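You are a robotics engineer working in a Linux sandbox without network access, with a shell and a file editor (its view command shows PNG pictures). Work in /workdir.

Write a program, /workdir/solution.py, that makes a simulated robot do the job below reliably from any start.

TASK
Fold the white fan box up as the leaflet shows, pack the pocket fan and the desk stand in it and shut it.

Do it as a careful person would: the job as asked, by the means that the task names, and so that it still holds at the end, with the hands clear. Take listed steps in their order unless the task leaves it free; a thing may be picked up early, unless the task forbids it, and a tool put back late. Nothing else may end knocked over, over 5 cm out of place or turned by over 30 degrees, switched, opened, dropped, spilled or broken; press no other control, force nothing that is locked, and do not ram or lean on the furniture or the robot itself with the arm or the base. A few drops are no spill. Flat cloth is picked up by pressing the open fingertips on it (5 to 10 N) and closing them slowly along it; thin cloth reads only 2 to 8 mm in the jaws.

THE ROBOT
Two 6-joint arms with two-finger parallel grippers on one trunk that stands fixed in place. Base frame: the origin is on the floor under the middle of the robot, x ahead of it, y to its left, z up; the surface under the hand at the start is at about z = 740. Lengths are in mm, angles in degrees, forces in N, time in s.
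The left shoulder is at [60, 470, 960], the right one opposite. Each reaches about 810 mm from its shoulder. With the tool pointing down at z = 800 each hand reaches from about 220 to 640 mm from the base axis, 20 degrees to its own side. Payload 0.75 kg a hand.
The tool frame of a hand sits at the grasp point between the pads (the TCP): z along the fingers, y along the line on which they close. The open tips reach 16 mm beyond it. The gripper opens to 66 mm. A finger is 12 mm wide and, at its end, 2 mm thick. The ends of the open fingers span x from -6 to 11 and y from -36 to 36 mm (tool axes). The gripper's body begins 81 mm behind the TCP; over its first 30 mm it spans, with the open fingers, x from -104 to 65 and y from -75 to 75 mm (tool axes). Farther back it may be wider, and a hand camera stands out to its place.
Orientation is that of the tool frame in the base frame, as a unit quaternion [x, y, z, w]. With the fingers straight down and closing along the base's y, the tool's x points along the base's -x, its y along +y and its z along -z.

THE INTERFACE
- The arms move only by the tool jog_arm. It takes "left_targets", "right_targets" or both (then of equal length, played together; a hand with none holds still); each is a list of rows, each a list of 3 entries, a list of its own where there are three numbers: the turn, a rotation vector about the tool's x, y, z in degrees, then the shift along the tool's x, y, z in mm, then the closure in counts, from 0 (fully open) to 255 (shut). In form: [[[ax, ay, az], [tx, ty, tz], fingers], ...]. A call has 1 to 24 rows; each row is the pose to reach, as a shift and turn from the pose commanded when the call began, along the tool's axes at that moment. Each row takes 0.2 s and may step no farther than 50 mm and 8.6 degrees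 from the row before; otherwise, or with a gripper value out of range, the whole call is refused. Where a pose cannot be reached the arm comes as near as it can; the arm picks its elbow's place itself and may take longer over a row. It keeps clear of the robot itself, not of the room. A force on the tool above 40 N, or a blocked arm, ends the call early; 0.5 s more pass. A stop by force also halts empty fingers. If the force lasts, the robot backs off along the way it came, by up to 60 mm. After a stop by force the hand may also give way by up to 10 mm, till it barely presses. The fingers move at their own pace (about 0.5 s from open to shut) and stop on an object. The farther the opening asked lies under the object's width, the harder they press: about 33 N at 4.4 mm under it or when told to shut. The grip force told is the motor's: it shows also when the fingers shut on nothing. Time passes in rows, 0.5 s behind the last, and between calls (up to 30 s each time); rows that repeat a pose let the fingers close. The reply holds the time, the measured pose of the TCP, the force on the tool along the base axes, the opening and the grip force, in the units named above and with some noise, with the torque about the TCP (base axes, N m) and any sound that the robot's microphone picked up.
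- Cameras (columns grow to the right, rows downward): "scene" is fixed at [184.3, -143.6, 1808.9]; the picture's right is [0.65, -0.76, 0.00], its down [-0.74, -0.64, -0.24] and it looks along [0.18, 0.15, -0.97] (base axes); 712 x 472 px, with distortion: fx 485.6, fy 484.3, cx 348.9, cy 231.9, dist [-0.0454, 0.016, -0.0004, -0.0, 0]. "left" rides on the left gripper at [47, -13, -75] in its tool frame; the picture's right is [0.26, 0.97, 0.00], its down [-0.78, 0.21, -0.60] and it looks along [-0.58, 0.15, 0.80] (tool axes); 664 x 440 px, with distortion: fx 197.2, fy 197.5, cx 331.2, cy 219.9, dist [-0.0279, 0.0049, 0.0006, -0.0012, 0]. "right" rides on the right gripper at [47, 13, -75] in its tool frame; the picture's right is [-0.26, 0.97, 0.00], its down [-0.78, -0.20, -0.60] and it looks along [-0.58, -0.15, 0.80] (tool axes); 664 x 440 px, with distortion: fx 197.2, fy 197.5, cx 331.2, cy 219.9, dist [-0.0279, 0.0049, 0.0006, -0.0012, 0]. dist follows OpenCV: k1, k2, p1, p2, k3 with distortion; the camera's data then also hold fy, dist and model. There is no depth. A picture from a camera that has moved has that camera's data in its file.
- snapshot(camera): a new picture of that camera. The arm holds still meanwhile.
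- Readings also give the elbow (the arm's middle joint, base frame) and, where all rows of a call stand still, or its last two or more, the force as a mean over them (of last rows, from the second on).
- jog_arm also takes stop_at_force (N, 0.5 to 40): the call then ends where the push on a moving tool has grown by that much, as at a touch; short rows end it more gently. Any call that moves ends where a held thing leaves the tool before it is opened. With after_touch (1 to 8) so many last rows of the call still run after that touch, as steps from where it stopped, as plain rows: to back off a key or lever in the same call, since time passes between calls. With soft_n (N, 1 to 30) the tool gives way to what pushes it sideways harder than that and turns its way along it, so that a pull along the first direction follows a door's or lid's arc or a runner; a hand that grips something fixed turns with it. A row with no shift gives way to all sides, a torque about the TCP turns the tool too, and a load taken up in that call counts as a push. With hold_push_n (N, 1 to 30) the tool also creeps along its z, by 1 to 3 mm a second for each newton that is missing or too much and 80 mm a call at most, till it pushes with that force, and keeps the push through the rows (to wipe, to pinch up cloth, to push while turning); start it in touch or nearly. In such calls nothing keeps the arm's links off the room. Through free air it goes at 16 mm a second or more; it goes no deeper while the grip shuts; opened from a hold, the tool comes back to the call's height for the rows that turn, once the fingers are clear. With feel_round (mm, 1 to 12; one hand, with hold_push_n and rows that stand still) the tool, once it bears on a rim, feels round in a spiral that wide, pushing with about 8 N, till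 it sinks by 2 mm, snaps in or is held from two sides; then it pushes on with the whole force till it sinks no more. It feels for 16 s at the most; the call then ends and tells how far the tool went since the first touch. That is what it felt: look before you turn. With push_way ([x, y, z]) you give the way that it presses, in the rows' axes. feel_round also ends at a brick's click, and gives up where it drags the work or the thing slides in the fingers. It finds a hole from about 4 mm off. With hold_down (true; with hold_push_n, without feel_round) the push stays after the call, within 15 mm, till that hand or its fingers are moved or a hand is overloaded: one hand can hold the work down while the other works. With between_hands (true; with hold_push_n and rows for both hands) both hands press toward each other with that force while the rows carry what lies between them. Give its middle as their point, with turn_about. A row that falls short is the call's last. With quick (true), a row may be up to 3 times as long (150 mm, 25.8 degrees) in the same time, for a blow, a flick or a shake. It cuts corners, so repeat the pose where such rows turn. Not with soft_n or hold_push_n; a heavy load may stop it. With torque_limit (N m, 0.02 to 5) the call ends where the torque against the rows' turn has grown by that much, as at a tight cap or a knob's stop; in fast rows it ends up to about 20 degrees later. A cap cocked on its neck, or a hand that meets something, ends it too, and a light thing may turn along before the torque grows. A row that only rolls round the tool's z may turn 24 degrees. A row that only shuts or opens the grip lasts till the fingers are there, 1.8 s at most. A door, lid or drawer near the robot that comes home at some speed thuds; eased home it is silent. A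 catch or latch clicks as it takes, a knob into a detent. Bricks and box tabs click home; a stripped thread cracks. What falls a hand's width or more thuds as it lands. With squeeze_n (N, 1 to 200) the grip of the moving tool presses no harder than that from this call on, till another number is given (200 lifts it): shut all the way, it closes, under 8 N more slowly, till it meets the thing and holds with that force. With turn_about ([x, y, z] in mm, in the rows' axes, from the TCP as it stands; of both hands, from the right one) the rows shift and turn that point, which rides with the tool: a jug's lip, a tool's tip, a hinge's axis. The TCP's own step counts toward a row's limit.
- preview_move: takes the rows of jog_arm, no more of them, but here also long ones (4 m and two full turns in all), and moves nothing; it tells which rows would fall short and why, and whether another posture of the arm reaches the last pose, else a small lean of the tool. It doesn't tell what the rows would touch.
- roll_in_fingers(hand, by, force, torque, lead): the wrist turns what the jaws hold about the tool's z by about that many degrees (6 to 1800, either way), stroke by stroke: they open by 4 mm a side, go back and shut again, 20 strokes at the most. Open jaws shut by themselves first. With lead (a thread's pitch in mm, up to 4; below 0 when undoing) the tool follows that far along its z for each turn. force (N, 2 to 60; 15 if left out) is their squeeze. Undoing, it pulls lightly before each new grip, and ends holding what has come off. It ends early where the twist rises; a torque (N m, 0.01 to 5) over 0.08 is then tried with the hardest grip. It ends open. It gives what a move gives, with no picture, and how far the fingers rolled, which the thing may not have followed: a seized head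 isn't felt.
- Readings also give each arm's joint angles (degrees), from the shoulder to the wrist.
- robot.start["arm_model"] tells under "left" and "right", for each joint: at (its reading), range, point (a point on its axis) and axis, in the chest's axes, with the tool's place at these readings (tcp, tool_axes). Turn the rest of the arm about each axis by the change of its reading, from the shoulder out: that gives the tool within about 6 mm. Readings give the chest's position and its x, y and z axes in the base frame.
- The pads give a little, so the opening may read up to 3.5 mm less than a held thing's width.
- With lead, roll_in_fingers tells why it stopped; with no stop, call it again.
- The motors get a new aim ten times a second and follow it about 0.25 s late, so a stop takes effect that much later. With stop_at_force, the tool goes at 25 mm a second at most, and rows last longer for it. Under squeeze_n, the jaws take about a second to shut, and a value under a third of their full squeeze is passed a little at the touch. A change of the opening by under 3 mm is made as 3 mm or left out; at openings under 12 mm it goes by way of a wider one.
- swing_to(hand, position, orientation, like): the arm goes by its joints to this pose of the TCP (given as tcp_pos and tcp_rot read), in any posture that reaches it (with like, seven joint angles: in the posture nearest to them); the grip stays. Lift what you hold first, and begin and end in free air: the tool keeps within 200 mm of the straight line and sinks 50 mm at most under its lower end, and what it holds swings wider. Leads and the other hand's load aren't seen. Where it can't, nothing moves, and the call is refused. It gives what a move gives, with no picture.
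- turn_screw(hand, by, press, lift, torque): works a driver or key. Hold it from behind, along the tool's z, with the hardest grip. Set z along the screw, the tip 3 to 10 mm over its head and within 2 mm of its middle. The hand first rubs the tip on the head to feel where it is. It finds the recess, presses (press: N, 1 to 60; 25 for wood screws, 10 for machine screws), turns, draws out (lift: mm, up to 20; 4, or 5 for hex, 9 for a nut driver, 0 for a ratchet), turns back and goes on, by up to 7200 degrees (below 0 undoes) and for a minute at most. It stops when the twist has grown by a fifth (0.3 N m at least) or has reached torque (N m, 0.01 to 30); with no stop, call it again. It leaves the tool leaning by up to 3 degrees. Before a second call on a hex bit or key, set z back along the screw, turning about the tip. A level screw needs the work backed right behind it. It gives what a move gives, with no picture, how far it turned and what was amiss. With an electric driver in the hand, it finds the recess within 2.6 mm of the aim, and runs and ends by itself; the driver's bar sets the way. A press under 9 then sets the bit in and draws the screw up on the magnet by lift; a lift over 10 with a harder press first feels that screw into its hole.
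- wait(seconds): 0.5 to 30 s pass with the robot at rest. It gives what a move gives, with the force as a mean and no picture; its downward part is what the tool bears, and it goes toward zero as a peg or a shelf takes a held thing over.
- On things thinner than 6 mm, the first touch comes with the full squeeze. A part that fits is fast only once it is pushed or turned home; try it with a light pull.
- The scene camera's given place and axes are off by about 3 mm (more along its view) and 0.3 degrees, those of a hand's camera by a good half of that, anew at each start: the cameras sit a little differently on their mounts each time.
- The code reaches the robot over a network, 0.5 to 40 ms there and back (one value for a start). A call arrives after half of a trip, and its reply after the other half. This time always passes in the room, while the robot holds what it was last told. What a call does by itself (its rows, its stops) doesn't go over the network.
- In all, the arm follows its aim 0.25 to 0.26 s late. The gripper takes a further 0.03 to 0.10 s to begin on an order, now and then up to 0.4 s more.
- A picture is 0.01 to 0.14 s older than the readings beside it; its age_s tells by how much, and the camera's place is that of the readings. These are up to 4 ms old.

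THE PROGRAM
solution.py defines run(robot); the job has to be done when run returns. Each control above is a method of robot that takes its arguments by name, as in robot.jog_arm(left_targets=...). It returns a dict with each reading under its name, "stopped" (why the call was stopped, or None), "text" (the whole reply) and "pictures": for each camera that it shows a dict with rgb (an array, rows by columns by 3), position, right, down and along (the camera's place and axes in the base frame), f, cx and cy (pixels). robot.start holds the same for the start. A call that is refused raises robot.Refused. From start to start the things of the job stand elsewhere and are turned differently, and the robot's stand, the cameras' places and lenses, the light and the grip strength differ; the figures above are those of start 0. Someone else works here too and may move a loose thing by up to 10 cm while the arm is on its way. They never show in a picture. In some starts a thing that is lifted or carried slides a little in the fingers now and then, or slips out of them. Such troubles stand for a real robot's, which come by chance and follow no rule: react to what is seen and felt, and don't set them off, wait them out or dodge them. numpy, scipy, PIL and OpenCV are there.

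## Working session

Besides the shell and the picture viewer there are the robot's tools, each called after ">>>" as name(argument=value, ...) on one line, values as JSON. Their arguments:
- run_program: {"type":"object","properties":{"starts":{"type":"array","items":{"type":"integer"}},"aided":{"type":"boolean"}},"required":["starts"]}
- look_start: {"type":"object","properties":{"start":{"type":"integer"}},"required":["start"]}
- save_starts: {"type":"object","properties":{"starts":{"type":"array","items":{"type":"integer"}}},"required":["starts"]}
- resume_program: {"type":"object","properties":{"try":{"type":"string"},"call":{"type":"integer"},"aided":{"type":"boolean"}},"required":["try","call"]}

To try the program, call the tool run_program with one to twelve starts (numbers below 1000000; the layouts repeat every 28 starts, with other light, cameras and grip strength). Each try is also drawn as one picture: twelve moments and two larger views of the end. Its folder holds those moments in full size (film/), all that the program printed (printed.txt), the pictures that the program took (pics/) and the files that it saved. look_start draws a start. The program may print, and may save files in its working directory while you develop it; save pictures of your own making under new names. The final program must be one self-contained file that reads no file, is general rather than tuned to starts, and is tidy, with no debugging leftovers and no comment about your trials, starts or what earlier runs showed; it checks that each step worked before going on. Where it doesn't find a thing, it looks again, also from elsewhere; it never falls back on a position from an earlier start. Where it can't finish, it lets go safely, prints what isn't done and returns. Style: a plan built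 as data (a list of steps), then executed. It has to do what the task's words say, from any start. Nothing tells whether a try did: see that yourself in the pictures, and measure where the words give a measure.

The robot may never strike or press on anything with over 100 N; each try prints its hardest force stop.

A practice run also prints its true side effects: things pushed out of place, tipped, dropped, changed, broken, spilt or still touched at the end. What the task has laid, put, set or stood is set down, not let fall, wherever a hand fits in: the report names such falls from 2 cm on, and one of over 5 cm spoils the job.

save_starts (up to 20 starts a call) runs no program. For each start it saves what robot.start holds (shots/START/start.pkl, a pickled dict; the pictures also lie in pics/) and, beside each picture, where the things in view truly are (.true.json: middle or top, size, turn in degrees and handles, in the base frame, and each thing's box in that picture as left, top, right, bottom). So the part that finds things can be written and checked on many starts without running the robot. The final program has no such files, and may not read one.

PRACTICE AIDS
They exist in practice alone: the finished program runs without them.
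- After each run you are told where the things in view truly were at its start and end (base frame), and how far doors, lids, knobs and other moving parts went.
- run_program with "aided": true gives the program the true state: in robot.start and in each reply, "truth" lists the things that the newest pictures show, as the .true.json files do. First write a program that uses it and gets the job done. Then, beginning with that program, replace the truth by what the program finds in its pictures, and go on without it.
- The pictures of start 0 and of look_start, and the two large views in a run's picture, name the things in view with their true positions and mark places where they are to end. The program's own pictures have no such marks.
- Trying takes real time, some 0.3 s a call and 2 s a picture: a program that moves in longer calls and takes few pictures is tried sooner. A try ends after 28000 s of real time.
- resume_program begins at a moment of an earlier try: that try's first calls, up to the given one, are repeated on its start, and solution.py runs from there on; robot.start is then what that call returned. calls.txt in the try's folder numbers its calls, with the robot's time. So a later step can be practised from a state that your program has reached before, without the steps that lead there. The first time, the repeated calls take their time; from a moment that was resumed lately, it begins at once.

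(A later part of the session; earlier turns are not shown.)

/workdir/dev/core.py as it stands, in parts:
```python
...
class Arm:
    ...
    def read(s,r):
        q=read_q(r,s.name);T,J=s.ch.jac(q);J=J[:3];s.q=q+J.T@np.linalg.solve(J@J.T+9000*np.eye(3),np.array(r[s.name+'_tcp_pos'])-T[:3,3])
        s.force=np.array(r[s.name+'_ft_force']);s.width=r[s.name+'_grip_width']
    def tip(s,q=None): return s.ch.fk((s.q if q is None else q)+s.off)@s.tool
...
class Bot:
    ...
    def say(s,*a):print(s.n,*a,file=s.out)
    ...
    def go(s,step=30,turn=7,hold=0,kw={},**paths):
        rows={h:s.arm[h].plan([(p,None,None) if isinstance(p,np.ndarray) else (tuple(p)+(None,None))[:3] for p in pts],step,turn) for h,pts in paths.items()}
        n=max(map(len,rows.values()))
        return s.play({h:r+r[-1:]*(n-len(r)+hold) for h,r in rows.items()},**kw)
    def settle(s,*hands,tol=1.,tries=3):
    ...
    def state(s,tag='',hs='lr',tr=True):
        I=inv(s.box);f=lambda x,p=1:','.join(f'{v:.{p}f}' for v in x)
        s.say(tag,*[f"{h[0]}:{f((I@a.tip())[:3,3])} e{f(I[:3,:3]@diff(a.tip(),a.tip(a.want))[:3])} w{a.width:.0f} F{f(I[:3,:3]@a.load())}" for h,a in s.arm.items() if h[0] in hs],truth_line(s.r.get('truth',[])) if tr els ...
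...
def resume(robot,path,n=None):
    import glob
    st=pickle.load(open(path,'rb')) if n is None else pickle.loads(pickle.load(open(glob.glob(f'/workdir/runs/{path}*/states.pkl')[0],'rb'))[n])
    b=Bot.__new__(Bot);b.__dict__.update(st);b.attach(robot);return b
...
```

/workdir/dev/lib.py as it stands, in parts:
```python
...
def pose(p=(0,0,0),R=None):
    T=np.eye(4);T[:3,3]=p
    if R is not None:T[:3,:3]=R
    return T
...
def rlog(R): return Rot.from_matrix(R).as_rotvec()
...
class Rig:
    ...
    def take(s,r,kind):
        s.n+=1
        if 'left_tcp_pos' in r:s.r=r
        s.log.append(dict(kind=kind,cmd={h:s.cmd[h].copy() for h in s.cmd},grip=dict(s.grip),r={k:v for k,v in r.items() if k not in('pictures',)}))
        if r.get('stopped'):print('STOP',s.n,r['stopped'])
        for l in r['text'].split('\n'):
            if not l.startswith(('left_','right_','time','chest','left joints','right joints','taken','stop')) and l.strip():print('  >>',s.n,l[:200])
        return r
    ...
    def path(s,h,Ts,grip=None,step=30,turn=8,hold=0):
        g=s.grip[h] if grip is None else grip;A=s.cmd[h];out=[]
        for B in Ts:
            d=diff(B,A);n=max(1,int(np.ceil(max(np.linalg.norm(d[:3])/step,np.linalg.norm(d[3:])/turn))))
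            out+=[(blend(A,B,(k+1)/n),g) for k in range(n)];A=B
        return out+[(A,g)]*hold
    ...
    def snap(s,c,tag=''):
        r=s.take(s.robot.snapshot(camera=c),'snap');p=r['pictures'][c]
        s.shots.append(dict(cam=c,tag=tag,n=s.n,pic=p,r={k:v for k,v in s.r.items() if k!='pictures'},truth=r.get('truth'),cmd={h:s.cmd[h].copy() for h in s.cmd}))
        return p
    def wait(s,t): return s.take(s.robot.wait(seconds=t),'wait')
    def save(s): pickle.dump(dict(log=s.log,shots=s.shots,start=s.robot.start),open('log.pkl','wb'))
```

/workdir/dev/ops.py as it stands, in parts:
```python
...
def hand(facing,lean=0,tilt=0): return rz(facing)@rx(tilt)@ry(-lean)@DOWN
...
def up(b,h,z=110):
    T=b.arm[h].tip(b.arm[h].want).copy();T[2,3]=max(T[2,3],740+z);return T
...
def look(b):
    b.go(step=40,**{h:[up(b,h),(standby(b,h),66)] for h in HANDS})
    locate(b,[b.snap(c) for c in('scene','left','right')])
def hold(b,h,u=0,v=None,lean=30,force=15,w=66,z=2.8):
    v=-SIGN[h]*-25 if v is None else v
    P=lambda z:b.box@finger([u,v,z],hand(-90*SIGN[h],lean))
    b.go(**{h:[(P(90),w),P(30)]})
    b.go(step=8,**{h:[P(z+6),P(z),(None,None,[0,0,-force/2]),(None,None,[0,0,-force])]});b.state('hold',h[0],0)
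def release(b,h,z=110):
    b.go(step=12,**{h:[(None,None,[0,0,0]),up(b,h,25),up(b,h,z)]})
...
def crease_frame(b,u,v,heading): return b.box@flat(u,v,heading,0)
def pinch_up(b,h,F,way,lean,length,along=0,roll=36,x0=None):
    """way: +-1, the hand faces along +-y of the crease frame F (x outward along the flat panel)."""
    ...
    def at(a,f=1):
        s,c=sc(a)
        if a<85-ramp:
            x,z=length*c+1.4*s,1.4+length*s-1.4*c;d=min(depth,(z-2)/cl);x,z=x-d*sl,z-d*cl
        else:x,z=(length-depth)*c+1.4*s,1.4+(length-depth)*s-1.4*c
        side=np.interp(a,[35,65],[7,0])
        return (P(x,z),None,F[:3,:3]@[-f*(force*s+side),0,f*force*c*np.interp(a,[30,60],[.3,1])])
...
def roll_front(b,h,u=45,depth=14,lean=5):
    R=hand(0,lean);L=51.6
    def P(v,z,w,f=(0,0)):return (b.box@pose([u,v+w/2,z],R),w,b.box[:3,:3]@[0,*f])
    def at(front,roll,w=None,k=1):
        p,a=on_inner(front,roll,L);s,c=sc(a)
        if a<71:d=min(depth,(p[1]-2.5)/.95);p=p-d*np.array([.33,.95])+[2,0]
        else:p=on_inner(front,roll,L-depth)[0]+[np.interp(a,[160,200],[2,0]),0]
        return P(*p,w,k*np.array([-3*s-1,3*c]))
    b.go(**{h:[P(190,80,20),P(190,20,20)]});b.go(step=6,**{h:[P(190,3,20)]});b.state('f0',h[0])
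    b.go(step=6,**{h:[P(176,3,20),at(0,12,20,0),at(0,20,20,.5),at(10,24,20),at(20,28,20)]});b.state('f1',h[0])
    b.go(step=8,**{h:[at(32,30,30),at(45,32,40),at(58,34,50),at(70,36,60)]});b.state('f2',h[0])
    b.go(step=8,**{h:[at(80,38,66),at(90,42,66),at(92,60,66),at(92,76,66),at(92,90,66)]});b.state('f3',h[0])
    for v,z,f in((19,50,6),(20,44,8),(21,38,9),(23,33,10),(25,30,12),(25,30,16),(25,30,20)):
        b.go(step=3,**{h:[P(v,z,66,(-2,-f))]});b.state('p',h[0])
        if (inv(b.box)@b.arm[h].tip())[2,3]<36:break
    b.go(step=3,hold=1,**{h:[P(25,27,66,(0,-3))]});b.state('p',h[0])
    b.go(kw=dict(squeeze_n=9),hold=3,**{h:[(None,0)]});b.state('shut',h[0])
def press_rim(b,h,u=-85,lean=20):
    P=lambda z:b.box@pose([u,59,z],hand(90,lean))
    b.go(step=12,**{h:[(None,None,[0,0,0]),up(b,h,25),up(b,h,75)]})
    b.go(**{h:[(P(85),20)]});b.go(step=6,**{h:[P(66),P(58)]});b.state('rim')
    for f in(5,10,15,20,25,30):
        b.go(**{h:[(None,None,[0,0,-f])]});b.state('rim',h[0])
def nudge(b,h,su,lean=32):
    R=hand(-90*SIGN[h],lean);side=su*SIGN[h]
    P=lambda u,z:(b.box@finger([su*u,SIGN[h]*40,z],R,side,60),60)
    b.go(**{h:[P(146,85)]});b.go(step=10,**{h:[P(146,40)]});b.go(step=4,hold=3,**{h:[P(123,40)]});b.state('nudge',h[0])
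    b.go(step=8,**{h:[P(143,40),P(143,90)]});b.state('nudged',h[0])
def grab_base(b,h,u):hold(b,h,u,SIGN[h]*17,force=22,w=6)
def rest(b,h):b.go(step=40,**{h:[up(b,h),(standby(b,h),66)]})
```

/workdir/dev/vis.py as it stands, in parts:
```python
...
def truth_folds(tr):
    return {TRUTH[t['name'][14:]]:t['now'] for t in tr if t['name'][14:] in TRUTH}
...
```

>>> resume_program(try="038_start21", call=237, aided=true)

```text
start 21: the program ran to its end; ended at 435 s after 16 calls; force stops 0; side effects: none; picture: runs/040_start21/film.png
truly, at the start (base frame, mm): white fan box middle [393.0, 94.0, 741.0], turned -178.0 degrees; pocket fan middle [329.0, 394.0, 751.0], turned 43.0 degrees; white fan box inside top [393.0, 93.0, 743.0], turned -178.0 degrees; desk stand middle [471.0, -259.0, 748.0], turned -125.0 degrees; white fan box inner wall middle [388.0, 244.0, 741.0], turned to -0.0 degrees (shut 90.0, open 0.0); white fan box wall top middle [389.0, 215.0, 741.0], turned to -0.0 degrees (shut 90.0, open 0.0); white fan box front wall middle [390.0, 185.0, 741.0], turned to -0.0 degrees (shut 90.0, open 0.0); white fan box left front ear middle [543.0, 189.0, 741.0], turned to -0.0 degrees (shut 90.0, open 0.0); white fan box right back ear middle [243.0, -1.0, 741.0], turned to 0.0 degrees (shut 90.0, open 0.0); white fan box right lid wing middle [258.0, -90.0, 741.0], turned to 0.0 degrees (shut 90.0, open 0.0); white fan box back wall middle [396.0, 4.0, 741.0], turned to -0.0 degrees (shut 90.0, open 0.0); white fan box right side middle [240.0, 89.0, 741.0], turned to 0.0 degrees (shut 90.0, open 0.0); white fan box lid middle [399.0, -82.0, 741.0], turned to -0.0 degrees (shut 90.0, open 0.0); white fan box left side middle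 [546.0, 99.0, 741.0], turned to 0.0 degrees (shut 90.0, open 0.0); white fan box lid flap middle [402.0, -163.0, 741.0], turned to -0.0 degrees (shut 90.0, open 0.0); white fan box right front ear middle [237.0, 179.0, 741.0], turned to -0.0 degrees (shut 90.0, open 0.0)
truly, at the end (base frame, mm): white fan box middle [397.0, 27.0, 742.0], turned 173.0 degrees; pocket fan middle [329.0, 394.0, 751.0], turned 43.0 degrees; white fan box inside top [397.0, 25.0, 743.0], turned 173.0 degrees; desk stand middle [511.0, -281.0, 748.0], turned -124.0 degrees; white fan box right back ear middle [292.0, -24.0, 769.0], turned to 85.7 degrees (shut 90.0, open 0.0); white fan box back wall middle [386.0, -63.0, 742.0], turned to -0.0 degrees (shut 90.0, open 0.0); white fan box inner wall middle [405.0, 100.0, 804.0], turned to 37.0 degrees (shut 90.0, open 0.0); white fan box right side middle [270.0, 42.0, 768.0], turned to 88.2 degrees (shut 90.0, open 0.0); white fan box wall top middle [408.0, 122.0, 786.0], turned to 56.8 degrees (shut 90.0, open 0.0); white fan box left front ear middle [501.0, 77.0, 768.0], turned to 87.4 degrees (shut 90.0, open 0.0); white fan box front wall middle [406.0, 107.0, 762.0], turned to 51.7 degrees (shut 90.0, open 0.0); white fan box left side middle [522.0, 12.0, 768.0], turned to 90.0 degrees (shut 90.0, open 0.0); white fan box left back ear middle [486.0, -47.0, 768.0], turned to 84.8 degrees (shut 90.0, open 0.0); white fan box lid middle [376.0, -148.0, 742.0], turned to 0.0 degrees (shut 90.0, open 0.0); white fan box right lid wing middle [235.0, -134.0, 742.0], turned to 0.0 degrees (shut 90.0, open 0.0); white fan box lid flap middle [366.0, -228.0, 742.0], turned to 0.0 degrees (shut 90.0, open 0.0)
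truly, parts that move: white fan box inner wall turns from 90 (shut) to 0 (open) degrees: -0 at the start, -0 to 65.8 on the way, 37 at the end; white fan box wall top turns from 90 (shut) to 0 (open) degrees: -0 at the start, -0 to 97.4 on the way, 56.8 at the end; white fan box front wall turns from 90 (shut) to 0 (open) degrees: -0 at the start, -0 to 90.5 on the way, 51.7 at the end; white fan box left front ear turns from 90 (shut) to 0 (open) degrees: -0 at the start, -0 to 90 on the way, 87.4 at the end; white fan box right back ear turns from 90 (shut) to 0 (open) degrees: 0 at the start, 0 to 86.9 on the way, 85.7 at the end; white fan box right lid wing turns from 90 (shut) to 0 (open) degrees: 0 at the start, 0 to 0 on the way, 0 at the end; white fan box back wall turns from 90 (shut) to 0 (open) degrees: -0 at the start, -0 to 0.4 on the way, -0 at the end; white fan box right side turns from 90 (shut) to 0 (open) degrees: 0 at the start, 0 to 91.9 on the way, 88.2 at the end
```

```bash
cd /workdir; dev/o 2 -2 | cut -c1-200
```

```text
runs/040_start21
238 a l:47.8,53.8,31.1 e2.8,0.8,3.1 w66 F-1.3,-0.1,-3.3 | 398,15,741 y-7 front=90 inner=26 Fbe=85 Ffe=90 Fs=90 Nbe=86 Nfe=90 Ns=90 rim=96
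239 36 l:45.1,47.3,31.5 e0.1,-5.7,3.5 w38 F-2.1,4.5,-2.0 | 398,15,741 y-7 inner=31
240 >> stopped in row 5 (left hand): the held thing left the tool; the commanded pose is now the measured one
240 low l:46.0,48.2,15.8 e0.0,0.0,0.0 w36 F0.0,0.0,0.0 | 398,15,741 y-7 inner=47
241 shut l:49.1,51.5,15.8 e3.1,3.3,-0.0 w23 F-1.7,-0.9,0.5 | 399,13,741 y-8 inner=62
241 15.0
242 shut l:49.3,51.7,15.8 e3.3,3.5,-0.0 w22 F-1.8,-1.0,0.5 | 399,12,742 y-8 front=89 inner=64
242 23.4
243 shut l:49.3,51.6,16.0 e3.3,3.4,0.2 w22 F-1.8,-1.0,0.4 | 399,12,742 y-8
243 13.2
244 f10 l:44.2,56.3,15.8 e-0.8,-2.7,1.8 w22 F-1.5,2.8,-9.4 | 395,17,741 y-8
245 f16 l:43.4,56.8,15.8 e-1.6,-2.2,1.8 w22 F0.2,1.4,-16.7 | 395,18,741 y-8
246 f22 l:43.6,56.7,15.7 e-1.4,-2.3,1.7 w22 F-0.1,1.6,-22.3 | 395,18,741 y-8
247 f28 l:43.6,56.7,15.7 e-1.4,-2.3,1.7 w22 F-0.1,1.6,-28.3 | 395,18,741 y-8
248 f34 l:43.6,56.4,14.9 e-1.4,-2.6,0.9 w22 F-1.4,2.4,-32.8 | 395,18,741 y-8
251 open l:44.7,56.7,17.6 e-0.3,-2.3,3.6 w41 F0.9,0.3,-2.4 | 396,21,742 y-7 inner=54 rim=91
252 up l:46.7,60.9,105.2 e1.7,1.9,-4.8 w41 F-2.5,0.7,3.8 | 397,27,742 y-7 front=52 inner=37 Ffe=87 Nfe=86 Ns=88 rim=57
```

```bash
cd /workdir; cat > solution.py <<'E'
import sys; sys.path.insert(0,'/workdir/dev')
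from ops import *
def run(robot):
    b=resume(robot,'040',242)
    try: exp(b)
    finally: b.save()
def exp(b):
    h='left';a=b.arm[h];T=inv(b.box)@a.tip();c=T[:3,3]+[0,8,0]
    b.say('tilt',np.degrees(rlog(T[:3,:3]@hand(0,5).T)))
    def P(t,f=0):return (b.box@pose(c,rx(-t))@pose(-c)@T,None,[0,0,-f])
    def st(s):b.state(s,'l');b.say('  g',b.r['left_gripper_force'],b.r['left_grip_width'],np.degrees(rlog((inv(b.box)@a.tip())[:3,:3]@hand(0,5).T)))
    for t in(3,6,9,12):
        b.go(hold=2,left=[P(t)]);st(f'r{t}')
        if a.width<11:break
    b.go(kw=dict(squeeze_n=200),hold=4,left=[(None,0)]);st('full')
    for t in(6,0,-4,-8,-12):
        r=b.go(hold=2,left=[P(t,5)]);st(f'r{t}')
        if 'click' in r['text']:break
    b.go(hold=2,left=[P(0)]);st('r0')
    b.snap('left')
    b.go(hold=3,left=[(None,40)]);b.state('open','l')
    b.go(left=[up(b,'left')]);b.state('up','l');b.snap('left')
E
```

```text
(no output)
```

>>> resume_program(try="040_start21", call=242, aided=true)

```text
start 21: the program ran to its end; ended at 441 s after 15 calls; force stops 0; side effects: fan box right back ear is still touched; picture: runs/041_start21/film.png
truly, at the start (base frame, mm): white fan box middle [393.0, 94.0, 741.0], turned -178.0 degrees; pocket fan middle [329.0, 394.0, 751.0], turned 43.0 degrees; white fan box inside top [393.0, 93.0, 743.0], turned -178.0 degrees; desk stand middle [471.0, -259.0, 748.0], turned -125.0 degrees; white fan box inner wall middle [388.0, 244.0, 741.0], turned to -0.0 degrees (shut 90.0, open 0.0); white fan box wall top middle [389.0, 215.0, 741.0], turned to -0.0 degrees (shut 90.0, open 0.0); white fan box front wall middle [390.0, 185.0, 741.0], turned to -0.0 degrees (shut 90.0, open 0.0); white fan box left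 front ear middle [543.0, 189.0, 741.0], turned to -0.0 degrees (shut 90.0, open 0.0); white fan box right back ear middle [243.0, -1.0, 741.0], turned to 0.0 degrees (shut 90.0, open 0.0); white fan box right lid wing middle [258.0, -90.0, 741.0], turned to 0.0 degrees (shut 90.0, open 0.0); white fan box back wall middle [396.0, 4.0, 741.0], turned to -0.0 degrees (shut 90.0, open 0.0); white fan box right side middle [240.0, 89.0, 741.0], turned to 0.0 degrees (shut 90.0, open 0.0); white fan box lid middle [399.0, -82.0, 741.0], turned to -0.0 degrees (shut 90.0, open 0.0); white fan box left side middle [546.0, 99.0, 741.0], turned to 0.0 degrees (shut 90.0, open 0.0); white fan box lid flap middle [402.0, -163.0, 741.0], turned to -0.0 degrees (shut 90.0, open 0.0); white fan box right front ear middle [237.0, 179.0, 741.0], turned to -0.0 degrees (shut 90.0, open 0.0)
truly, at the end (base frame, mm): white fan box middle [400.0, 7.0, 742.0], turned 172.0 degrees; pocket fan middle [329.0, 394.0, 751.0], turned 43.0 degrees; white fan box inside top [400.0, 6.0, 743.0], turned 172.0 degrees; desk stand middle [511.0, -281.0, 748.0], turned -124.0 degrees; white fan box right back ear middle [295.0, -41.0, 769.0], turned to 86.8 degrees (shut 90.0, open 0.0); white fan box wall top middle [409.0, 68.0, 796.0], turned to 69.9 degrees (shut 90.0, open 0.0); white fan box inner wall middle [408.0, 64.0, 771.0], turned to 108.1 degrees (shut 90.0, open 0.0); white fan box front wall middle [409.0, 71.0, 768.0], turned to 89.8 degrees (shut 90.0, open 0.0); white fan box right side middle [274.0, 24.0, 768.0], turned to 88.7 degrees (shut 90.0, open 0.0); white fan box back wall middle [388.0, -83.0, 742.0], turned to -0.1 degrees (shut 90.0, open 0.0); white fan box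 left side middle [526.0, -10.0, 768.0], turned to 89.9 degrees (shut 90.0, open 0.0); white fan box left back ear middle [488.0, -69.0, 768.0], turned to 84.8 degrees (shut 90.0, open 0.0); white fan box lid middle [377.0, -167.0, 742.0], turned to 0.1 degrees (shut 90.0, open 0.0); white fan box right lid wing middle [236.0, -151.0, 742.0], turned to 0.0 degrees (shut 90.0, open 0.0); white fan box left lid wing middle [516.0, -190.0, 742.0], turned to 0.0 degrees (shut 90.0, open 0.0); white fan box lid flap middle [366.0, -248.0, 742.0], turned to 0.0 degrees (shut 90.0, open 0.0)
truly, parts that move: white fan box inner wall turns from 90 (shut) to 0 (open) degrees: -0 at the start, -0 to 109.5 on the way, 108.1 at the end; white fan box wall top turns from 90 (shut) to 0 (open) degrees: -0 at the start, -0 to 97.4 on the way, 69.9 at the end; white fan box front wall turns from 90 (shut) to 0 (open) degrees: -0 at the start, -0 to 90.6 on the way, 89.8 at the end; white fan box left front ear turns from 90 (shut) to 0 (open) degrees: -0 at the start, -0 to -0 on the way, -0 at the end; white fan box right back ear turns from 90 (shut) to 0 (open) degrees: 0 at the start, 0 to 86.8 on the way, 86.8 at the end; white fan box right lid wing turns from 90 (shut) to 0 (open) degrees: 0 at the start, 0 to 0 on the way, 0 at the end; white fan box back wall turns from 90 (shut) to 0 (open) degrees: -0 at the start, -0.3 to 1.8 on the way, -0.1 at the end; white fan box right side turns from 90 (shut) to 0 (open) degrees: 0 at the start, 0 to 90 on the way, 88.7 at the end
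```

```bash
cd /workdir; dev/o 2 -2 | cut -c1-200
```

```text
runs/041_start21
242 tilt [-0.2 -0.6 -0.1]
243 r3 l:49.3,51.6,16.2 e0.1,-0.2,-0.0 w22 F0.8,-0.6,-0.6 | 400,12,742 y-8 front=89 inner=66 Fbe=85 Fs=90 Nbe=86 Ns=90 rim=95
243   g 21.2 21.8 [-3.1 -0.5 -0.6]
244 r6 l:49.4,51.8,16.8 e0.1,0.0,0.2 w21 F-0.7,0.8,0.6 | 400,12,742 y-8
244   g 19.9 21.2 [-6.2 -0.9 -0.6]
245 r9 l:49.1,51.9,17.2 e-0.2,0.0,0.2 w21 F0.9,-0.8,-0.8 | 400,12,742 y-8
245   g 18.7 20.9 [-9.1 -0.6 -0.8]
246 r12 l:49.1,52.1,17.7 e-0.2,0.2,0.3 w20 F0.3,-0.4,-0.5 | 400,12,742 y-8 inner=68 rim=93
246   g 25.1 20.4 [-12.2  -0.7  -1. ]
247 full l:49.1,52.1,17.8 e-0.2,0.2,0.4 w20 F0.2,-0.3,-0.5 | 400,12,742 y-8
247   g 31.5 20.1 [-12.2  -0.7  -1. ]
248 r6 l:49.5,52.1,17.7 e0.2,0.3,1.1 w20 F1.7,-2.0,-7.2 | 400,12,741 y-8 inner=70
248   g 31.7 19.9 [-6.3 -0.3 -0.3]
249 r0 l:50.3,51.4,17.2 e1.0,-0.3,1.5 w20 F-0.6,-0.2,-5.4 | 401,11,741 y-8 rim=92
249   g 33.1 20.4 [-0.6 -0.6 -0.1]
250 r-4 l:50.5,51.1,16.7 e1.2,-0.7,1.5 w21 F-0.2,-0.7,-5.5 | 401,11,741 y-8 inner=75 rim=88
250   g 33.1 21.2 [ 3.3 -0.4  0.1]
251 r-8 l:50.8,50.9,16.3 e1.6,-0.9,1.7 w22 F-1.8,0.4,-3.8 | 401,11,742 y-8 front=90 inner=78 rim=85
251   g 32.5 21.9 [ 7.  -0.4 -0.1]
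252 r-12 l:51.4,50.6,19.6 e2.1,-1.3,5.5 w23 F-1.3,-0.6,-5.3 | 401,11,744 y-8 tilt2 back=2 inner=79
252   g 33.0 22.6 [10.4 -0.5 -0.2]
253 r0 l:50.6,53.3,16.0 e1.4,1.6,0.2 w8 F-1.5,-0.1,0.7 | 401,7,742 y-8 back=-0 inner=110 rim=71
253   g 31.7 8.3 [-0.3 -0.8 -0.2]
255 open l:49.7,53.7,14.4 e0.5,2.0,-1.4 w40 F-2.2,0.6,2.3 | 400,7,742 y-8
256 up l:50.8,52.9,104.9 e1.5,1.2,-5.1 w40 F-3.5,1.6,4.5 | 400,7,742 y-8
```

```bash
cd /workdir
cut -c1-170 runs/032_start21/out.txt | sed -n '4,30p'; echo; cut -c1-170 runs/029_start21/out.txt; grep -n "^25[2-4]" -A1 runs/041_start21/calls.txt | cut -c1-200
```

```text
182 up l:1.2,158.8,111.2 e1.2,-0.3,1.2 w20 F-1.3,0.4,-0.6 r:1.6,-259.1,112.5 e1.6,0.0,2.5 w20 F0.7,1.1,-3.3 | 374,11,742 y-6
186 locate 3 3 [ 5.4  2.3 -1.3] res [1.5 1.5 1.8] box [373.5  11.9] -5.3 | 374,11,742 y-6 Fbe=67 Nbe=85
193 down l:27.9,154.3,-0.0 e-2.1,-0.1,-1.4 w66 F0.1,1.0,-14.2 
194 shut l:27.6,152.3,-0.0 e-2.4,-2.1,-1.4 w53 F-0.5,2.2,-13.5 | 375,14,742 y-5
200 held l:27.8,146.5,18.2 e-2.2,-2.8,-0.2 w52 F1.0,-1.6,-14.1 | 375,14,742 y-5 inner=29 rim=11
201 back l:28.7,152.1,11.7 e-1.3,-1.0,0.7 w48 F1.2,-0.1,-0.8 | 375,14,742 y-5 inner=13 rim=1
202 free l:29.9,154.3,69.7 e-0.1,-0.1,-0.3 w66 F-0.5,0.9,0.8 | 375,13,742 y-6
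205 locate 2 2 [0.7 2.4 0.2] res [1.3 1.8] box [374.4  14.3] -5.1 | 375,13,742 y-6
207 hold r:-39.3,-5.4,6.4 e0.7,1.4,0.6 w20 F-1.7,-3.7,-20.3 
209 f0 l:42.7,199.3,1.0 e-2.3,-0.7,-2.0 w20 F0.2,1.4,2.2 | 376,14,741 y-6
210 f1 l:46.5,168.3,47.4 e1.5,5.8,0.0 w19 F1.7,-8.6,-0.5 | 377,13,741 y-6 front=14 inner=29 rim=13
211 f2 l:46.2,104.8,95.3 e1.2,-0.7,0.7 w59 F-2.1,-2.9,0.0 | 377,13,741 y-6 front=69 Ffe=83 Fs=75
212 f3 l:46.2,52.8,68.8 e1.2,-0.8,9.6 w65 F5.2,-6.4,-12.5 | 377,13,741 y-6 front=94 inner=50 Ffe=107 Nfe=110 rim=24
213 p l:47.0,51.1,64.7 e2.0,-0.9,14.7 w64 F7.9,-10.1,-20.6 | 377,13,741 y-6 inner=56 Ffe=109 Fs=77
214 p l:47.3,50.6,61.9 e2.3,-2.4,17.9 w64 F8.8,-10.7,-25.0 | 377,13,741 y-6 inner=60
215 >> stopped in row 3 (left hand): the force on the tool passed its limit at 46 N (the readings are from after the stop); the commanded pose is now the measured one
215 p l:47.5,50.9,61.3 e0.0,0.0,0.0 w66 F0.0,0.0,0.0 | 378,12,741 y-7 inner=62 Ffe=110 Nfe=113 Ns=78
216 >> stopped in row 10 (left hand): the force on the tool passed its limit at 40 N (the readings are from after the stop); the commanded pose is now the measured one
216 p l:49.7,48.3,58.4 e0.0,0.0,0.0 w66 F0.0,0.0,0.0 | 380,9,741 y-7 inner=66 Fs=80 Ns=80
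217 >> stopped in row 11 (left hand): the force on the tool passed its limit at 40 N (the readings are from after the stop); the commanded pose is now the measured one
217 p l:50.1,48.1,56.5 e0.0,0.0,0.0 w66 F0.0,0.0,0.0 | 380,8,741 y-7 inner=68
218 p l:50.0,48.0,53.8 e5.0,-10.1,23.8 w66 F3.8,-3.7,-32.6 | 380,8,741 y-7 front=93 inner=71 Fs=82 Ns=82
219 >> stopped in row 1 (left hand): the force on the tool passed its limit at 40 N (the readings are from after the stop); the commanded pose is now the measured one
219 p l:49.9,48.4,54.1 e0.0,0.0,0.0 w66 F0.0,0.0,0.0 | 381,7,741 y-7
220 p l:50.9,48.3,51.8 e5.9,-9.8,24.8 w66 F4.1,-2.2,-20.6 | 381,7,741 y-7 inner=76 Fs=84 Nfe=111 Ns=84
221 shut l:43.0,58.6,19.7 e-2.0,0.6,-7.3 w28 F-2.9,3.5,4.2 | 378,20,741 y-6 front=90 inner=127 Ffe=90 Fs=86 Nbe=81 Nfe=90 Ns=87
223 >> right hand out of reach, approached as far as the arm can: row 1 (row 1: the arm would meet the other arm; short by 10.0 mm and 2.0 degrees)

202 s l:-38.8,48.4,64.3 e1.2,-5.3,5.1 w66 F-1.3,1.4,-5.5 | 416,26,741 y-9 front=92 inner=14 Fbe=67 Ffe=110 Fs=82 Nbe=85 Nfe=107 Ns=83 rim=64
203 p l:-38.9,47.7,57.1 e1.1,-4.3,5.1 w66 F-0.3,-1.0,-9.4 | 416,26,741 y-9 inner=29 Fs=84 rim=59
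204 p l:-38.5,48.0,53.6 e1.5,-4.0,6.6 w66 F0.7,-2.2,-13.4 | 416,26,741 y-9 inner=39 rim=55
205 p l:-38.6,48.8,50.6 e1.4,-4.2,8.6 w66 F1.5,-2.7,-17.3 | 416,26,741 y-9 inner=49 Fs=85 Nfe=105 rim=50
206 p l:-38.6,49.8,47.9 e1.4,-5.2,10.9 w66 F3.5,-3.9,-22.5 | 416,26,741 y-9 inner=57 Ffe=108 Ns=85 rim=46
207 p l:-38.5,50.9,45.1 e1.5,-6.1,12.1 w66 F4.0,-3.8,-23.7 | 416,26,741 y-9 inner=64 Nfe=102 rim=43
208 p l:-44.6,59.5,22.5 e-4.6,0.5,-7.5 w66 F-0.4,-0.6,-5.3 | 416,26,741 y-9 front=88 inner=73 Ffe=90 Fs=87 Nfe=90 Ns=87 rim=65
252:252 436.5 s jog_arm
253:253 437.8 s jog_arm
254:254 437.9 s snapshot
255-255 439.4 s jog_arm
```

```bash
cd /workdir
python3 - <<'E'
s=open('dev/ops.py').read()
a=s.index("    b.go(step=8,**{h:[at(80,38,66)");e=s.index("def press_rim")
s=s[:a]+"""    b.go(step=8,**{h:[at(80,42,66),at(90,50,66),at(92,62,66),at(92,76,66),at(92,90,66)]});b.state('f3',h[0])
    for v,z,f in((20,50,6),(21,44,6),(23,38,6)):
        b.go(step=3,**{h:[P(v,z,66,(-1,-f))]});b.state('p',h[0])
def close_front(b,h,u=45,lean=5):
    R=hand(0,lean);P=lambda v,z,w,f=(0,0):(b.box@pose([u,v,z],R),w,b.box[:3,:3]@[0,*f])
    b.go(hold=4,**{h:[(None,30)]});b.state('30',h[0])
    b.go(hold=4,kw=dict(squeeze_n=25),**{h:[(None,0)]});b.state('shut',h[0])
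"""+s[e:]
open('dev/ops.py','w').write(s)
E
cat > solution.py <<'E'
import sys; sys.path.insert(0,'/workdir/dev')
from ops import *
def run(robot):
    b=resume(robot,'036',188)
    try: exp(b)
    finally: b.save()
def exp(b):
    grab_base(b,'right',-45);nudge(b,'left',1);rest(b,'left');release(b,'right')
    grab_base(b,'right',45);nudge(b,'left',-1);rest(b,'left');release(b,'right');look(b)
    b.go(left=[b.box@pose([-30,150,110],hand(0))])
    pinch_up(b,'left',crease_frame(b,0,123.9,90),-1,0,51.6,along=30,x0=-2,roll=30)
    b.go(left=[b.box@pose([-30,150,110],hand(0))]);rest(b,'left');look(b)
    hold(b,'right',-40,-12,lean=38,force=22,w=6)
    b.go(left=[b.box@pose([45,190,110],hand(0))])
    roll_front(b,'left');close_front(b,'left')
    b.go(left=[(None,None,[0,0,-10])]);b.state('down','l')
    b.go(left=[(None,None,[0,0,0])])
    b.go(hold=3,left=[(None,40)]);b.state('open','l')
    b.go(left=[up(b,'left')]);b.state('up','l');b.snap('left')
E
```

```text
(no output)
```

>>> resume_program(try="036_start21", call=188, aided=true)

```text
start 21: the program ran to its end; ended at 423 s after 55 calls; force stops 0; side effects: fan box is still touched; picture: runs/042_start21/film.png
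truly, at the start (base frame, mm): white fan box middle [393.0, 94.0, 741.0], turned -178.0 degrees; pocket fan middle [329.0, 394.0, 751.0], turned 43.0 degrees; white fan box inside top [393.0, 93.0, 743.0], turned -178.0 degrees; desk stand middle [471.0, -259.0, 748.0], turned -125.0 degrees; white fan box inner wall middle [388.0, 244.0, 741.0], turned to -0.0 degrees (shut 90.0, open 0.0); white fan box wall top middle [389.0, 215.0, 741.0], turned to -0.0 degrees (shut 90.0, open 0.0); white fan box front wall middle [390.0, 185.0, 741.0], turned to -0.0 degrees (shut 90.0, open 0.0); white fan box left front ear middle [543.0, 189.0, 741.0], turned to -0.0 degrees (shut 90.0, open 0.0); white fan box right back ear middle [243.0, -1.0, 741.0], turned to 0.0 degrees (shut 90.0, open 0.0); white fan box right lid wing middle [258.0, -90.0, 741.0], turned to 0.0 degrees (shut 90.0, open 0.0); white fan box back wall middle [396.0, 4.0, 741.0], turned to -0.0 degrees (shut 90.0, open 0.0); white fan box right side middle [240.0, 89.0, 741.0], turned to 0.0 degrees (shut 90.0, open 0.0); white fan box lid middle [399.0, -82.0, 741.0], turned to -0.0 degrees (shut 90.0, open 0.0); white fan box left side middle [546.0, 99.0, 741.0], turned to 0.0 degrees (shut 90.0, open 0.0); white fan box lid flap middle [402.0, -163.0, 741.0], turned to -0.0 degrees (shut 90.0, open 0.0); white fan box right front ear middle [237.0, 179.0, 741.0], turned to -0.0 degrees (shut 90.0, open 0.0)
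truly, at the end (base frame, mm): white fan box middle [390.0, 15.0, 741.0], turned 173.0 degrees; pocket fan middle [329.0, 394.0, 751.0], turned 43.0 degrees; white fan box inside top [390.0, 13.0, 743.0], turned 173.0 degrees; desk stand middle [511.0, -281.0, 748.0], turned -124.0 degrees; white fan box inner wall middle [400.0, 90.0, 806.0], turned to 33.5 degrees (shut 90.0, open 0.0); white fan box right back ear middle [284.0, -35.0, 769.0], turned to 86.2 degrees (shut 90.0, open 0.0); white fan box back wall middle [378.0, -75.0, 741.0], turned to 0.0 degrees (shut 90.0, open 0.0); white fan box right side middle [264.0, 31.0, 768.0], turned to 88.2 degrees (shut 90.0, open 0.0); white fan box wall top middle [402.0, 111.0, 786.0], turned to 55.2 degrees (shut 90.0, open 0.0); white fan box front wall middle [400.0, 95.0, 762.0], turned to 50.6 degrees (shut 90.0, open 0.0); white fan box left front ear middle [494.0, 64.0, 768.0], turned to 87.3 degrees (shut 90.0, open 0.0); white fan box left side middle [515.0, -2.0, 768.0], turned to 90.1 degrees (shut 90.0, open 0.0); white fan box left back ear middle [478.0, -61.0, 768.0], turned to 85.0 degrees (shut 90.0, open 0.0); white fan box lid middle [367.0, -160.0, 742.0], turned to -0.0 degrees (shut 90.0, open 0.0); white fan box right lid wing middle [226.0, -145.0, 742.0], turned to 0.0 degrees (shut 90.0, open 0.0); white fan box left lid wing middle [507.0, -182.0, 742.0], turned to 0.0 degrees (shut 90.0, open 0.0)
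truly, parts that move: white fan box inner wall turns from 90 (shut) to 0 (open) degrees: -0 at the start, -0 to 62.8 on the way, 33.5 at the end; white fan box wall top turns from 90 (shut) to 0 (open) degrees: -0 at the start, -0.2 to 96.8 on the way, 55.2 at the end; white fan box front wall turns from 90 (shut) to 0 (open) degrees: -0 at the start, -0.1 to 90.5 on the way, 50.6 at the end; white fan box left front ear turns from 90 (shut) to 0 (open) degrees: -0 at the start, -0 to 90.1 on the way, 87.3 at the end; white fan box right back ear turns from 90 (shut) to 0 (open) degrees: 0 at the start, 0 to 87.2 on the way, 86.2 at the end; white fan box right lid wing turns from 90 (shut) to 0 (open) degrees: 0 at the start, 0 to 0 on the way, 0 at the end; white fan box back wall turns from 90 (shut) to 0 (open) degrees: -0 at the start, -0 to -0 on the way, 0 at the end; white fan box right side turns from 90 (shut) to 0 (open) degrees: 0 at the start, 0 to 91.9 on the way, 88.2 at the end
```

```bash
cd /workdir; dev/o 2 -2 | cut -c1-200
```

```text
runs/042_start21
190 hold r:-42.4,-9.7,6.3 e2.6,2.1,0.5 w6 F-2.2,-3.3,-18.9 
193 nudge l:97.5,38.5,40.3 e4.5,3.6,-2.8 w60 F-5.8,1.7,3.0 | 391,16,741 y-7 Fbe=85 Ffe=85 Fs=92 Nbe=86 Nfe=86 Ns=88
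194 nudged l:114.3,35.8,89.8 e1.3,0.9,-3.4 w60 F-4.4,2.9,3.1 | 391,16,741 y-7
198 hold r:44.8,-10.7,6.5 e-0.2,1.1,0.7 w6 F0.2,-0.7,-21.5 
201 nudge l:-95.2,34.0,41.4 e-2.2,-1.0,-1.8 w61 F1.8,0.9,2.8 | 391,16,741 y-7 Ns=92
202 nudged l:-111.0,34.5,92.7 e2.0,-0.4,-0.5 w61 F-1.8,-0.0,1.3 | 391,16,741 y-7 Ns=88
208 locate 3 3 [ 0.2  0.8 -1.3] res [1.1 1.8 1.7] box [391.1  17.8] -6.9 | 392,16,742 y-7
217 held l:-30.5,148.0,15.2 e-0.5,-3.5,-0.3 w49 F-0.1,-1.4,-16.9 | 392,18,742 y-7 inner=26 rim=6
219 free l:-28.7,155.3,70.7 e1.3,0.4,0.7 w66 F-0.7,-0.4,-0.5 | 392,13,742 y-7 inner=11 rim=-0
225 locate 3 3 [ 0.5 -3.3 -0. ] res [1.4 1.9 1.1] box [391.2  14.5] -6.9 | 392,13,742 y-7
227 hold r:-38.2,-6.5,7.4 e1.8,0.7,0.9 w7 F-0.8,-1.4,-20.9 
230 f0 l:44.4,201.2,1.6 e-0.6,1.2,-1.4 w20 F-0.6,-0.2,1.6 | 389,14,741 y-7
231 f1 l:47.6,172.1,47.0 e2.6,9.6,-0.4 w19 F0.5,-9.9,0.6 | 389,14,741 y-7 front=13 inner=24 rim=12
232 f2 l:47.7,106.3,97.3 e2.7,0.9,2.8 w60 F-2.3,-4.2,-1.4 | 390,14,741 y-8 front=65 inner=31 Ffe=88 Fs=89 rim=16
233 f3 l:47.6,57.0,60.1 e2.7,3.4,1.0 w65 F0.6,-4.3,-4.5 | 390,14,741 y-8 front=90 inner=34 Ffe=90 Nfe=90 rim=54
234 p l:46.9,56.7,46.2 e1.9,3.7,-3.8 w66 F-2.5,-1.2,-2.6 | 390,14,741 y-8 rim=74
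235 p l:47.0,56.3,42.5 e2.0,2.3,-1.5 w66 F-1.5,-1.5,-4.6 | 390,14,741 y-8 rim=78
236 p l:46.9,58.0,36.9 e1.9,2.0,-1.1 w66 F-1.8,-1.1,-4.5 | 390,14,741 y-8 rim=86
237 30 l:44.1,53.5,35.1 e-0.8,-2.5,-3.0 w31 F-4.0,3.9,-1.0 | 390,14,741 y-7 front=88 inner=38 Ns=90 rim=95
238 shut l:44.1,59.7,34.3 e-0.9,3.7,-3.7 w16 F1.5,-3.5,-5.1 | 390,14,741 y-7 inner=63 rim=97
239 down l:44.1,59.7,34.3 e-0.9,3.7,-3.7 w16 F1.5,-2.5,-9.1 | 390,14,741 y-7
241 open l:43.7,58.7,34.8 e-1.3,2.7,-3.2 w40 F1.7,-2.1,0.6 | 390,15,741 y-7 inner=48 rim=88
242 up l:44.9,58.4,108.4 e-0.0,2.4,-1.6 w40 F-0.4,-0.4,1.0 | 390,15,741 y-7 front=51 inner=34 Ffe=87 Nfe=86 Ns=88 rim=55
```

```bash
cd /workdir
cat > solution.py <<'E'
import sys; sys.path.insert(0,'/workdir/dev')
from ops import *
def run(robot):
    b=resume(robot,'041',256)
    try: exp(b)
    finally: b.save()
def exp(b):
    b.go(left=[b.box@pose([30,150,110],hand(0))]);release(b,'right');look(b)
    h='left';P=lambda z:b.box@pose([0,59.5,z],hand(-90,5))
    b.go(**{h:[(P(85),20)]});b.go(step=6,**{h:[P(66),P(58)]});b.state('rim','l')
    for f in(5,10,15,20,25,30):
        r=b.go(hold=1,**{h:[(None,None,[0,0,-f])]});b.state('rim',h[0])
    release(b,h);b.state('up','l');b.snap('left');look(b)
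E
```

```text
(no output)
```

>>> resume_program(try="041_start21", call=256, aided=true)

```text
start 21: the program ran to its end; ended at 462 s after 20 calls; force stops 0; side effects: none; picture: runs/043_start21/film.png
truly, at the start (base frame, mm): white fan box middle [393.0, 94.0, 741.0], turned -178.0 degrees; pocket fan middle [329.0, 394.0, 751.0], turned 43.0 degrees; white fan box inside top [393.0, 93.0, 743.0], turned -178.0 degrees; desk stand middle [471.0, -259.0, 748.0], turned -125.0 degrees; white fan box inner wall middle [388.0, 244.0, 741.0], turned to -0.0 degrees (shut 90.0, open 0.0); white fan box wall top middle [389.0, 215.0, 741.0], turned to -0.0 degrees (shut 90.0, open 0.0); white fan box front wall middle [390.0, 185.0, 741.0], turned to -0.0 degrees (shut 90.0, open 0.0); white fan box left front ear middle [543.0, 189.0, 741.0], turned to -0.0 degrees (shut 90.0, open 0.0); white fan box right back ear middle [243.0, -1.0, 741.0], turned to 0.0 degrees (shut 90.0, open 0.0); white fan box right lid wing middle [258.0, -90.0, 741.0], turned to 0.0 degrees (shut 90.0, open 0.0); white fan box back wall middle [396.0, 4.0, 741.0], turned to -0.0 degrees (shut 90.0, open 0.0); white fan box right side middle [240.0, 89.0, 741.0], turned to 0.0 degrees (shut 90.0, open 0.0); white fan box lid middle [399.0, -82.0, 741.0], turned to -0.0 degrees (shut 90.0, open 0.0); white fan box left side middle [546.0, 99.0, 741.0], turned to 0.0 degrees (shut 90.0, open 0.0); white fan box lid flap middle [402.0, -163.0, 741.0], turned to -0.0 degrees (shut 90.0, open 0.0); white fan box right front ear middle [237.0, 179.0, 741.0], turned to -0.0 degrees (shut 90.0, open 0.0)
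truly, at the end (base frame, mm): white fan box middle [400.0, 9.0, 742.0], turned 172.0 degrees; pocket fan middle [329.0, 394.0, 751.0], turned 43.0 degrees; white fan box inside top [399.0, 7.0, 743.0], turned 172.0 degrees; desk stand middle [511.0, -281.0, 748.0], turned -124.0 degrees; white fan box wall top middle [408.0, 69.0, 796.0], turned to 70.2 degrees (shut 90.0, open 0.0); white fan box front wall middle [408.0, 72.0, 768.0], turned to 89.7 degrees (shut 90.0, open 0.0); white fan box inner wall middle [407.0, 65.0, 771.0], turned to 107.3 degrees (shut 90.0, open 0.0); white fan box lid middle [376.0, -166.0, 742.0], turned to 0.1 degrees (shut 90.0, open 0.0); white fan box back wall middle [388.0, -81.0, 742.0], turned to -0.1 degrees (shut 90.0, open 0.0); white fan box lid flap middle [366.0, -247.0, 741.0], turned to 0.0 degrees (shut 90.0, open 0.0); white fan box left back ear middle [488.0, -67.0, 768.0], turned to 84.8 degrees (shut 90.0, open 0.0); white fan box right back ear middle [294.0, -40.0, 769.0], turned to 86.7 degrees (shut 90.0, open 0.0); white fan box left lid wing middle [516.0, -188.0, 742.0], turned to 0.0 degrees (shut 90.0, open 0.0); white fan box right lid wing middle [236.0, -150.0, 742.0], turned to 0.0 degrees (shut 90.0, open 0.0); white fan box left side middle [525.0, -8.0, 768.0], turned to 89.9 degrees (shut 90.0, open 0.0); white fan box right side middle [274.0, 25.0, 768.0], turned to 88.7 degrees (shut 90.0, open 0.0)
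truly, parts that move: white fan box inner wall turns from 90 (shut) to 0 (open) degrees: -0 at the start, -0 to 109.5 on the way, 107.3 at the end; white fan box wall top turns from 90 (shut) to 0 (open) degrees: -0 at the start, -0 to 97.4 on the way, 70.2 at the end; white fan box front wall turns from 90 (shut) to 0 (open) degrees: -0 at the start, -0 to 90.6 on the way, 89.7 at the end; white fan box left front ear turns from 90 (shut) to 0 (open) degrees: -0 at the start, -0 to -0 on the way, -0 at the end; white fan box right back ear turns from 90 (shut) to 0 (open) degrees: 0 at the start, 0 to 86.8 on the way, 86.7 at the end; white fan box right lid wing turns from 90 (shut) to 0 (open) degrees: 0 at the start, 0 to 0 on the way, 0 at the end; white fan box back wall turns from 90 (shut) to 0 (open) degrees: -0 at the start, -0.3 to 1.8 on the way, -0.1 at the end; white fan box right side turns from 90 (shut) to 0 (open) degrees: 0 at the start, 0 to 90 on the way, 88.7 at the end
```

```bash
cd /workdir; dev/o 2 -4 | cut -c1-200
```

```text
runs/043_start21
262 locate 3 3 [ 3.6 -7.7 -1.5] res [1.9 4.9 2.4] box [399.    8.1] -7.5 | 400,7,742 y-8 front=90 inner=108 Fbe=85 Fs=90 Nbe=87 Ns=89 rim=70
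264 rim l:1.2,60.8,57.1 e1.2,1.3,-0.9 w20 F-0.8,-0.4,0.7 | 400,7,742 y-8
265 rim l:1.3,60.8,56.9 e1.3,1.3,-1.1 w20 F-1.5,-0.2,-4.1 | 400,7,742 y-8
266 rim l:1.4,60.8,56.8 e1.4,1.3,-1.2 w20 F-1.7,-0.1,-8.9 | 400,7,742 y-8
267 rim l:1.4,60.6,56.8 e1.4,1.1,-1.2 w20 F-2.6,0.7,-13.2 | 400,7,741 y-8
268 rim l:1.4,60.7,56.7 e1.4,1.2,-1.3 w20 F-3.3,1.0,-17.9 | 400,7,742 y-8
269 rim l:1.4,60.7,56.6 e1.4,1.2,-1.4 w20 F-3.3,1.1,-22.8 | 400,7,742 y-8
270 rim l:1.4,60.7,56.6 e1.4,1.2,-1.4 w20 F-3.3,1.1,-27.8 | 400,7,742 y-8
271 up l:1.1,61.3,105.6 e1.2,1.7,-4.4 w20 F-2.3,0.8,3.7 | 400,9,742 y-8
276 locate 3 3 [-0.9  1.   0.2] res [2.2 4.6 2.2] box [398.2   9.3] -7.3 | 400,9,742 y-8
```

View /tmp/m.png

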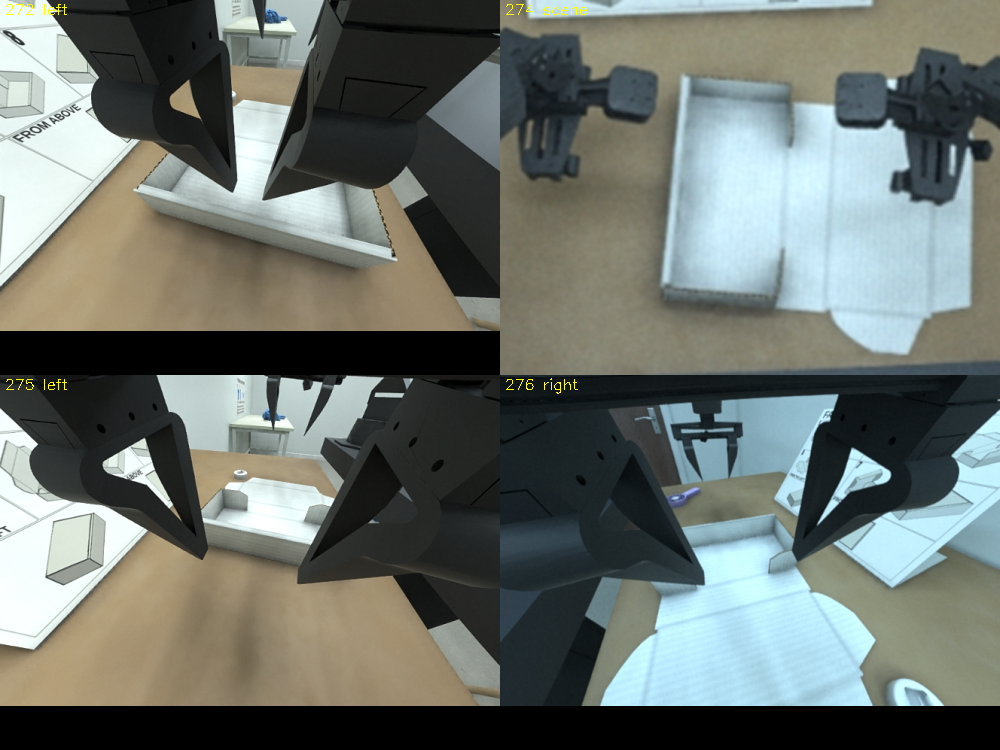

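```bash
cd /workdir; cat > solution.py <<'E'
import sys; sys.path.insert(0,'/workdir/dev')
from ops import *
def run(robot):
    b=resume(robot,'043',276)
    try: exp(b)
    finally: b.save()
def exp(b):
    h='left'
    for u,v,lean in((0,55,0),(65,57,0)):
        P=lambda z:b.box@pose([u,v,z],hand(-90,lean))
        b.go(**{h:[(P(85),20)]});b.go(step=6,**{h:[P(66)]});b.settle(h);b.go(step=3,**{h:[P(58)]});b.state('rim','l')
        for f in(8,16,24,30,35):
            r=b.go(hold=3,**{h:[(None,None,[0,0,-f])]});b.state('rim',h[0]);f=truth_folds(r['truth']);b.say(f.get('rim'),f.get('inner'),r['left_ft_force'])
        b.take(b.robot.wait(seconds=5));b.state('rim',h[0]);b.snap('left');b.snap('right')
        release(b,h);b.state('up','l')
E
```

```text
(no output)
```

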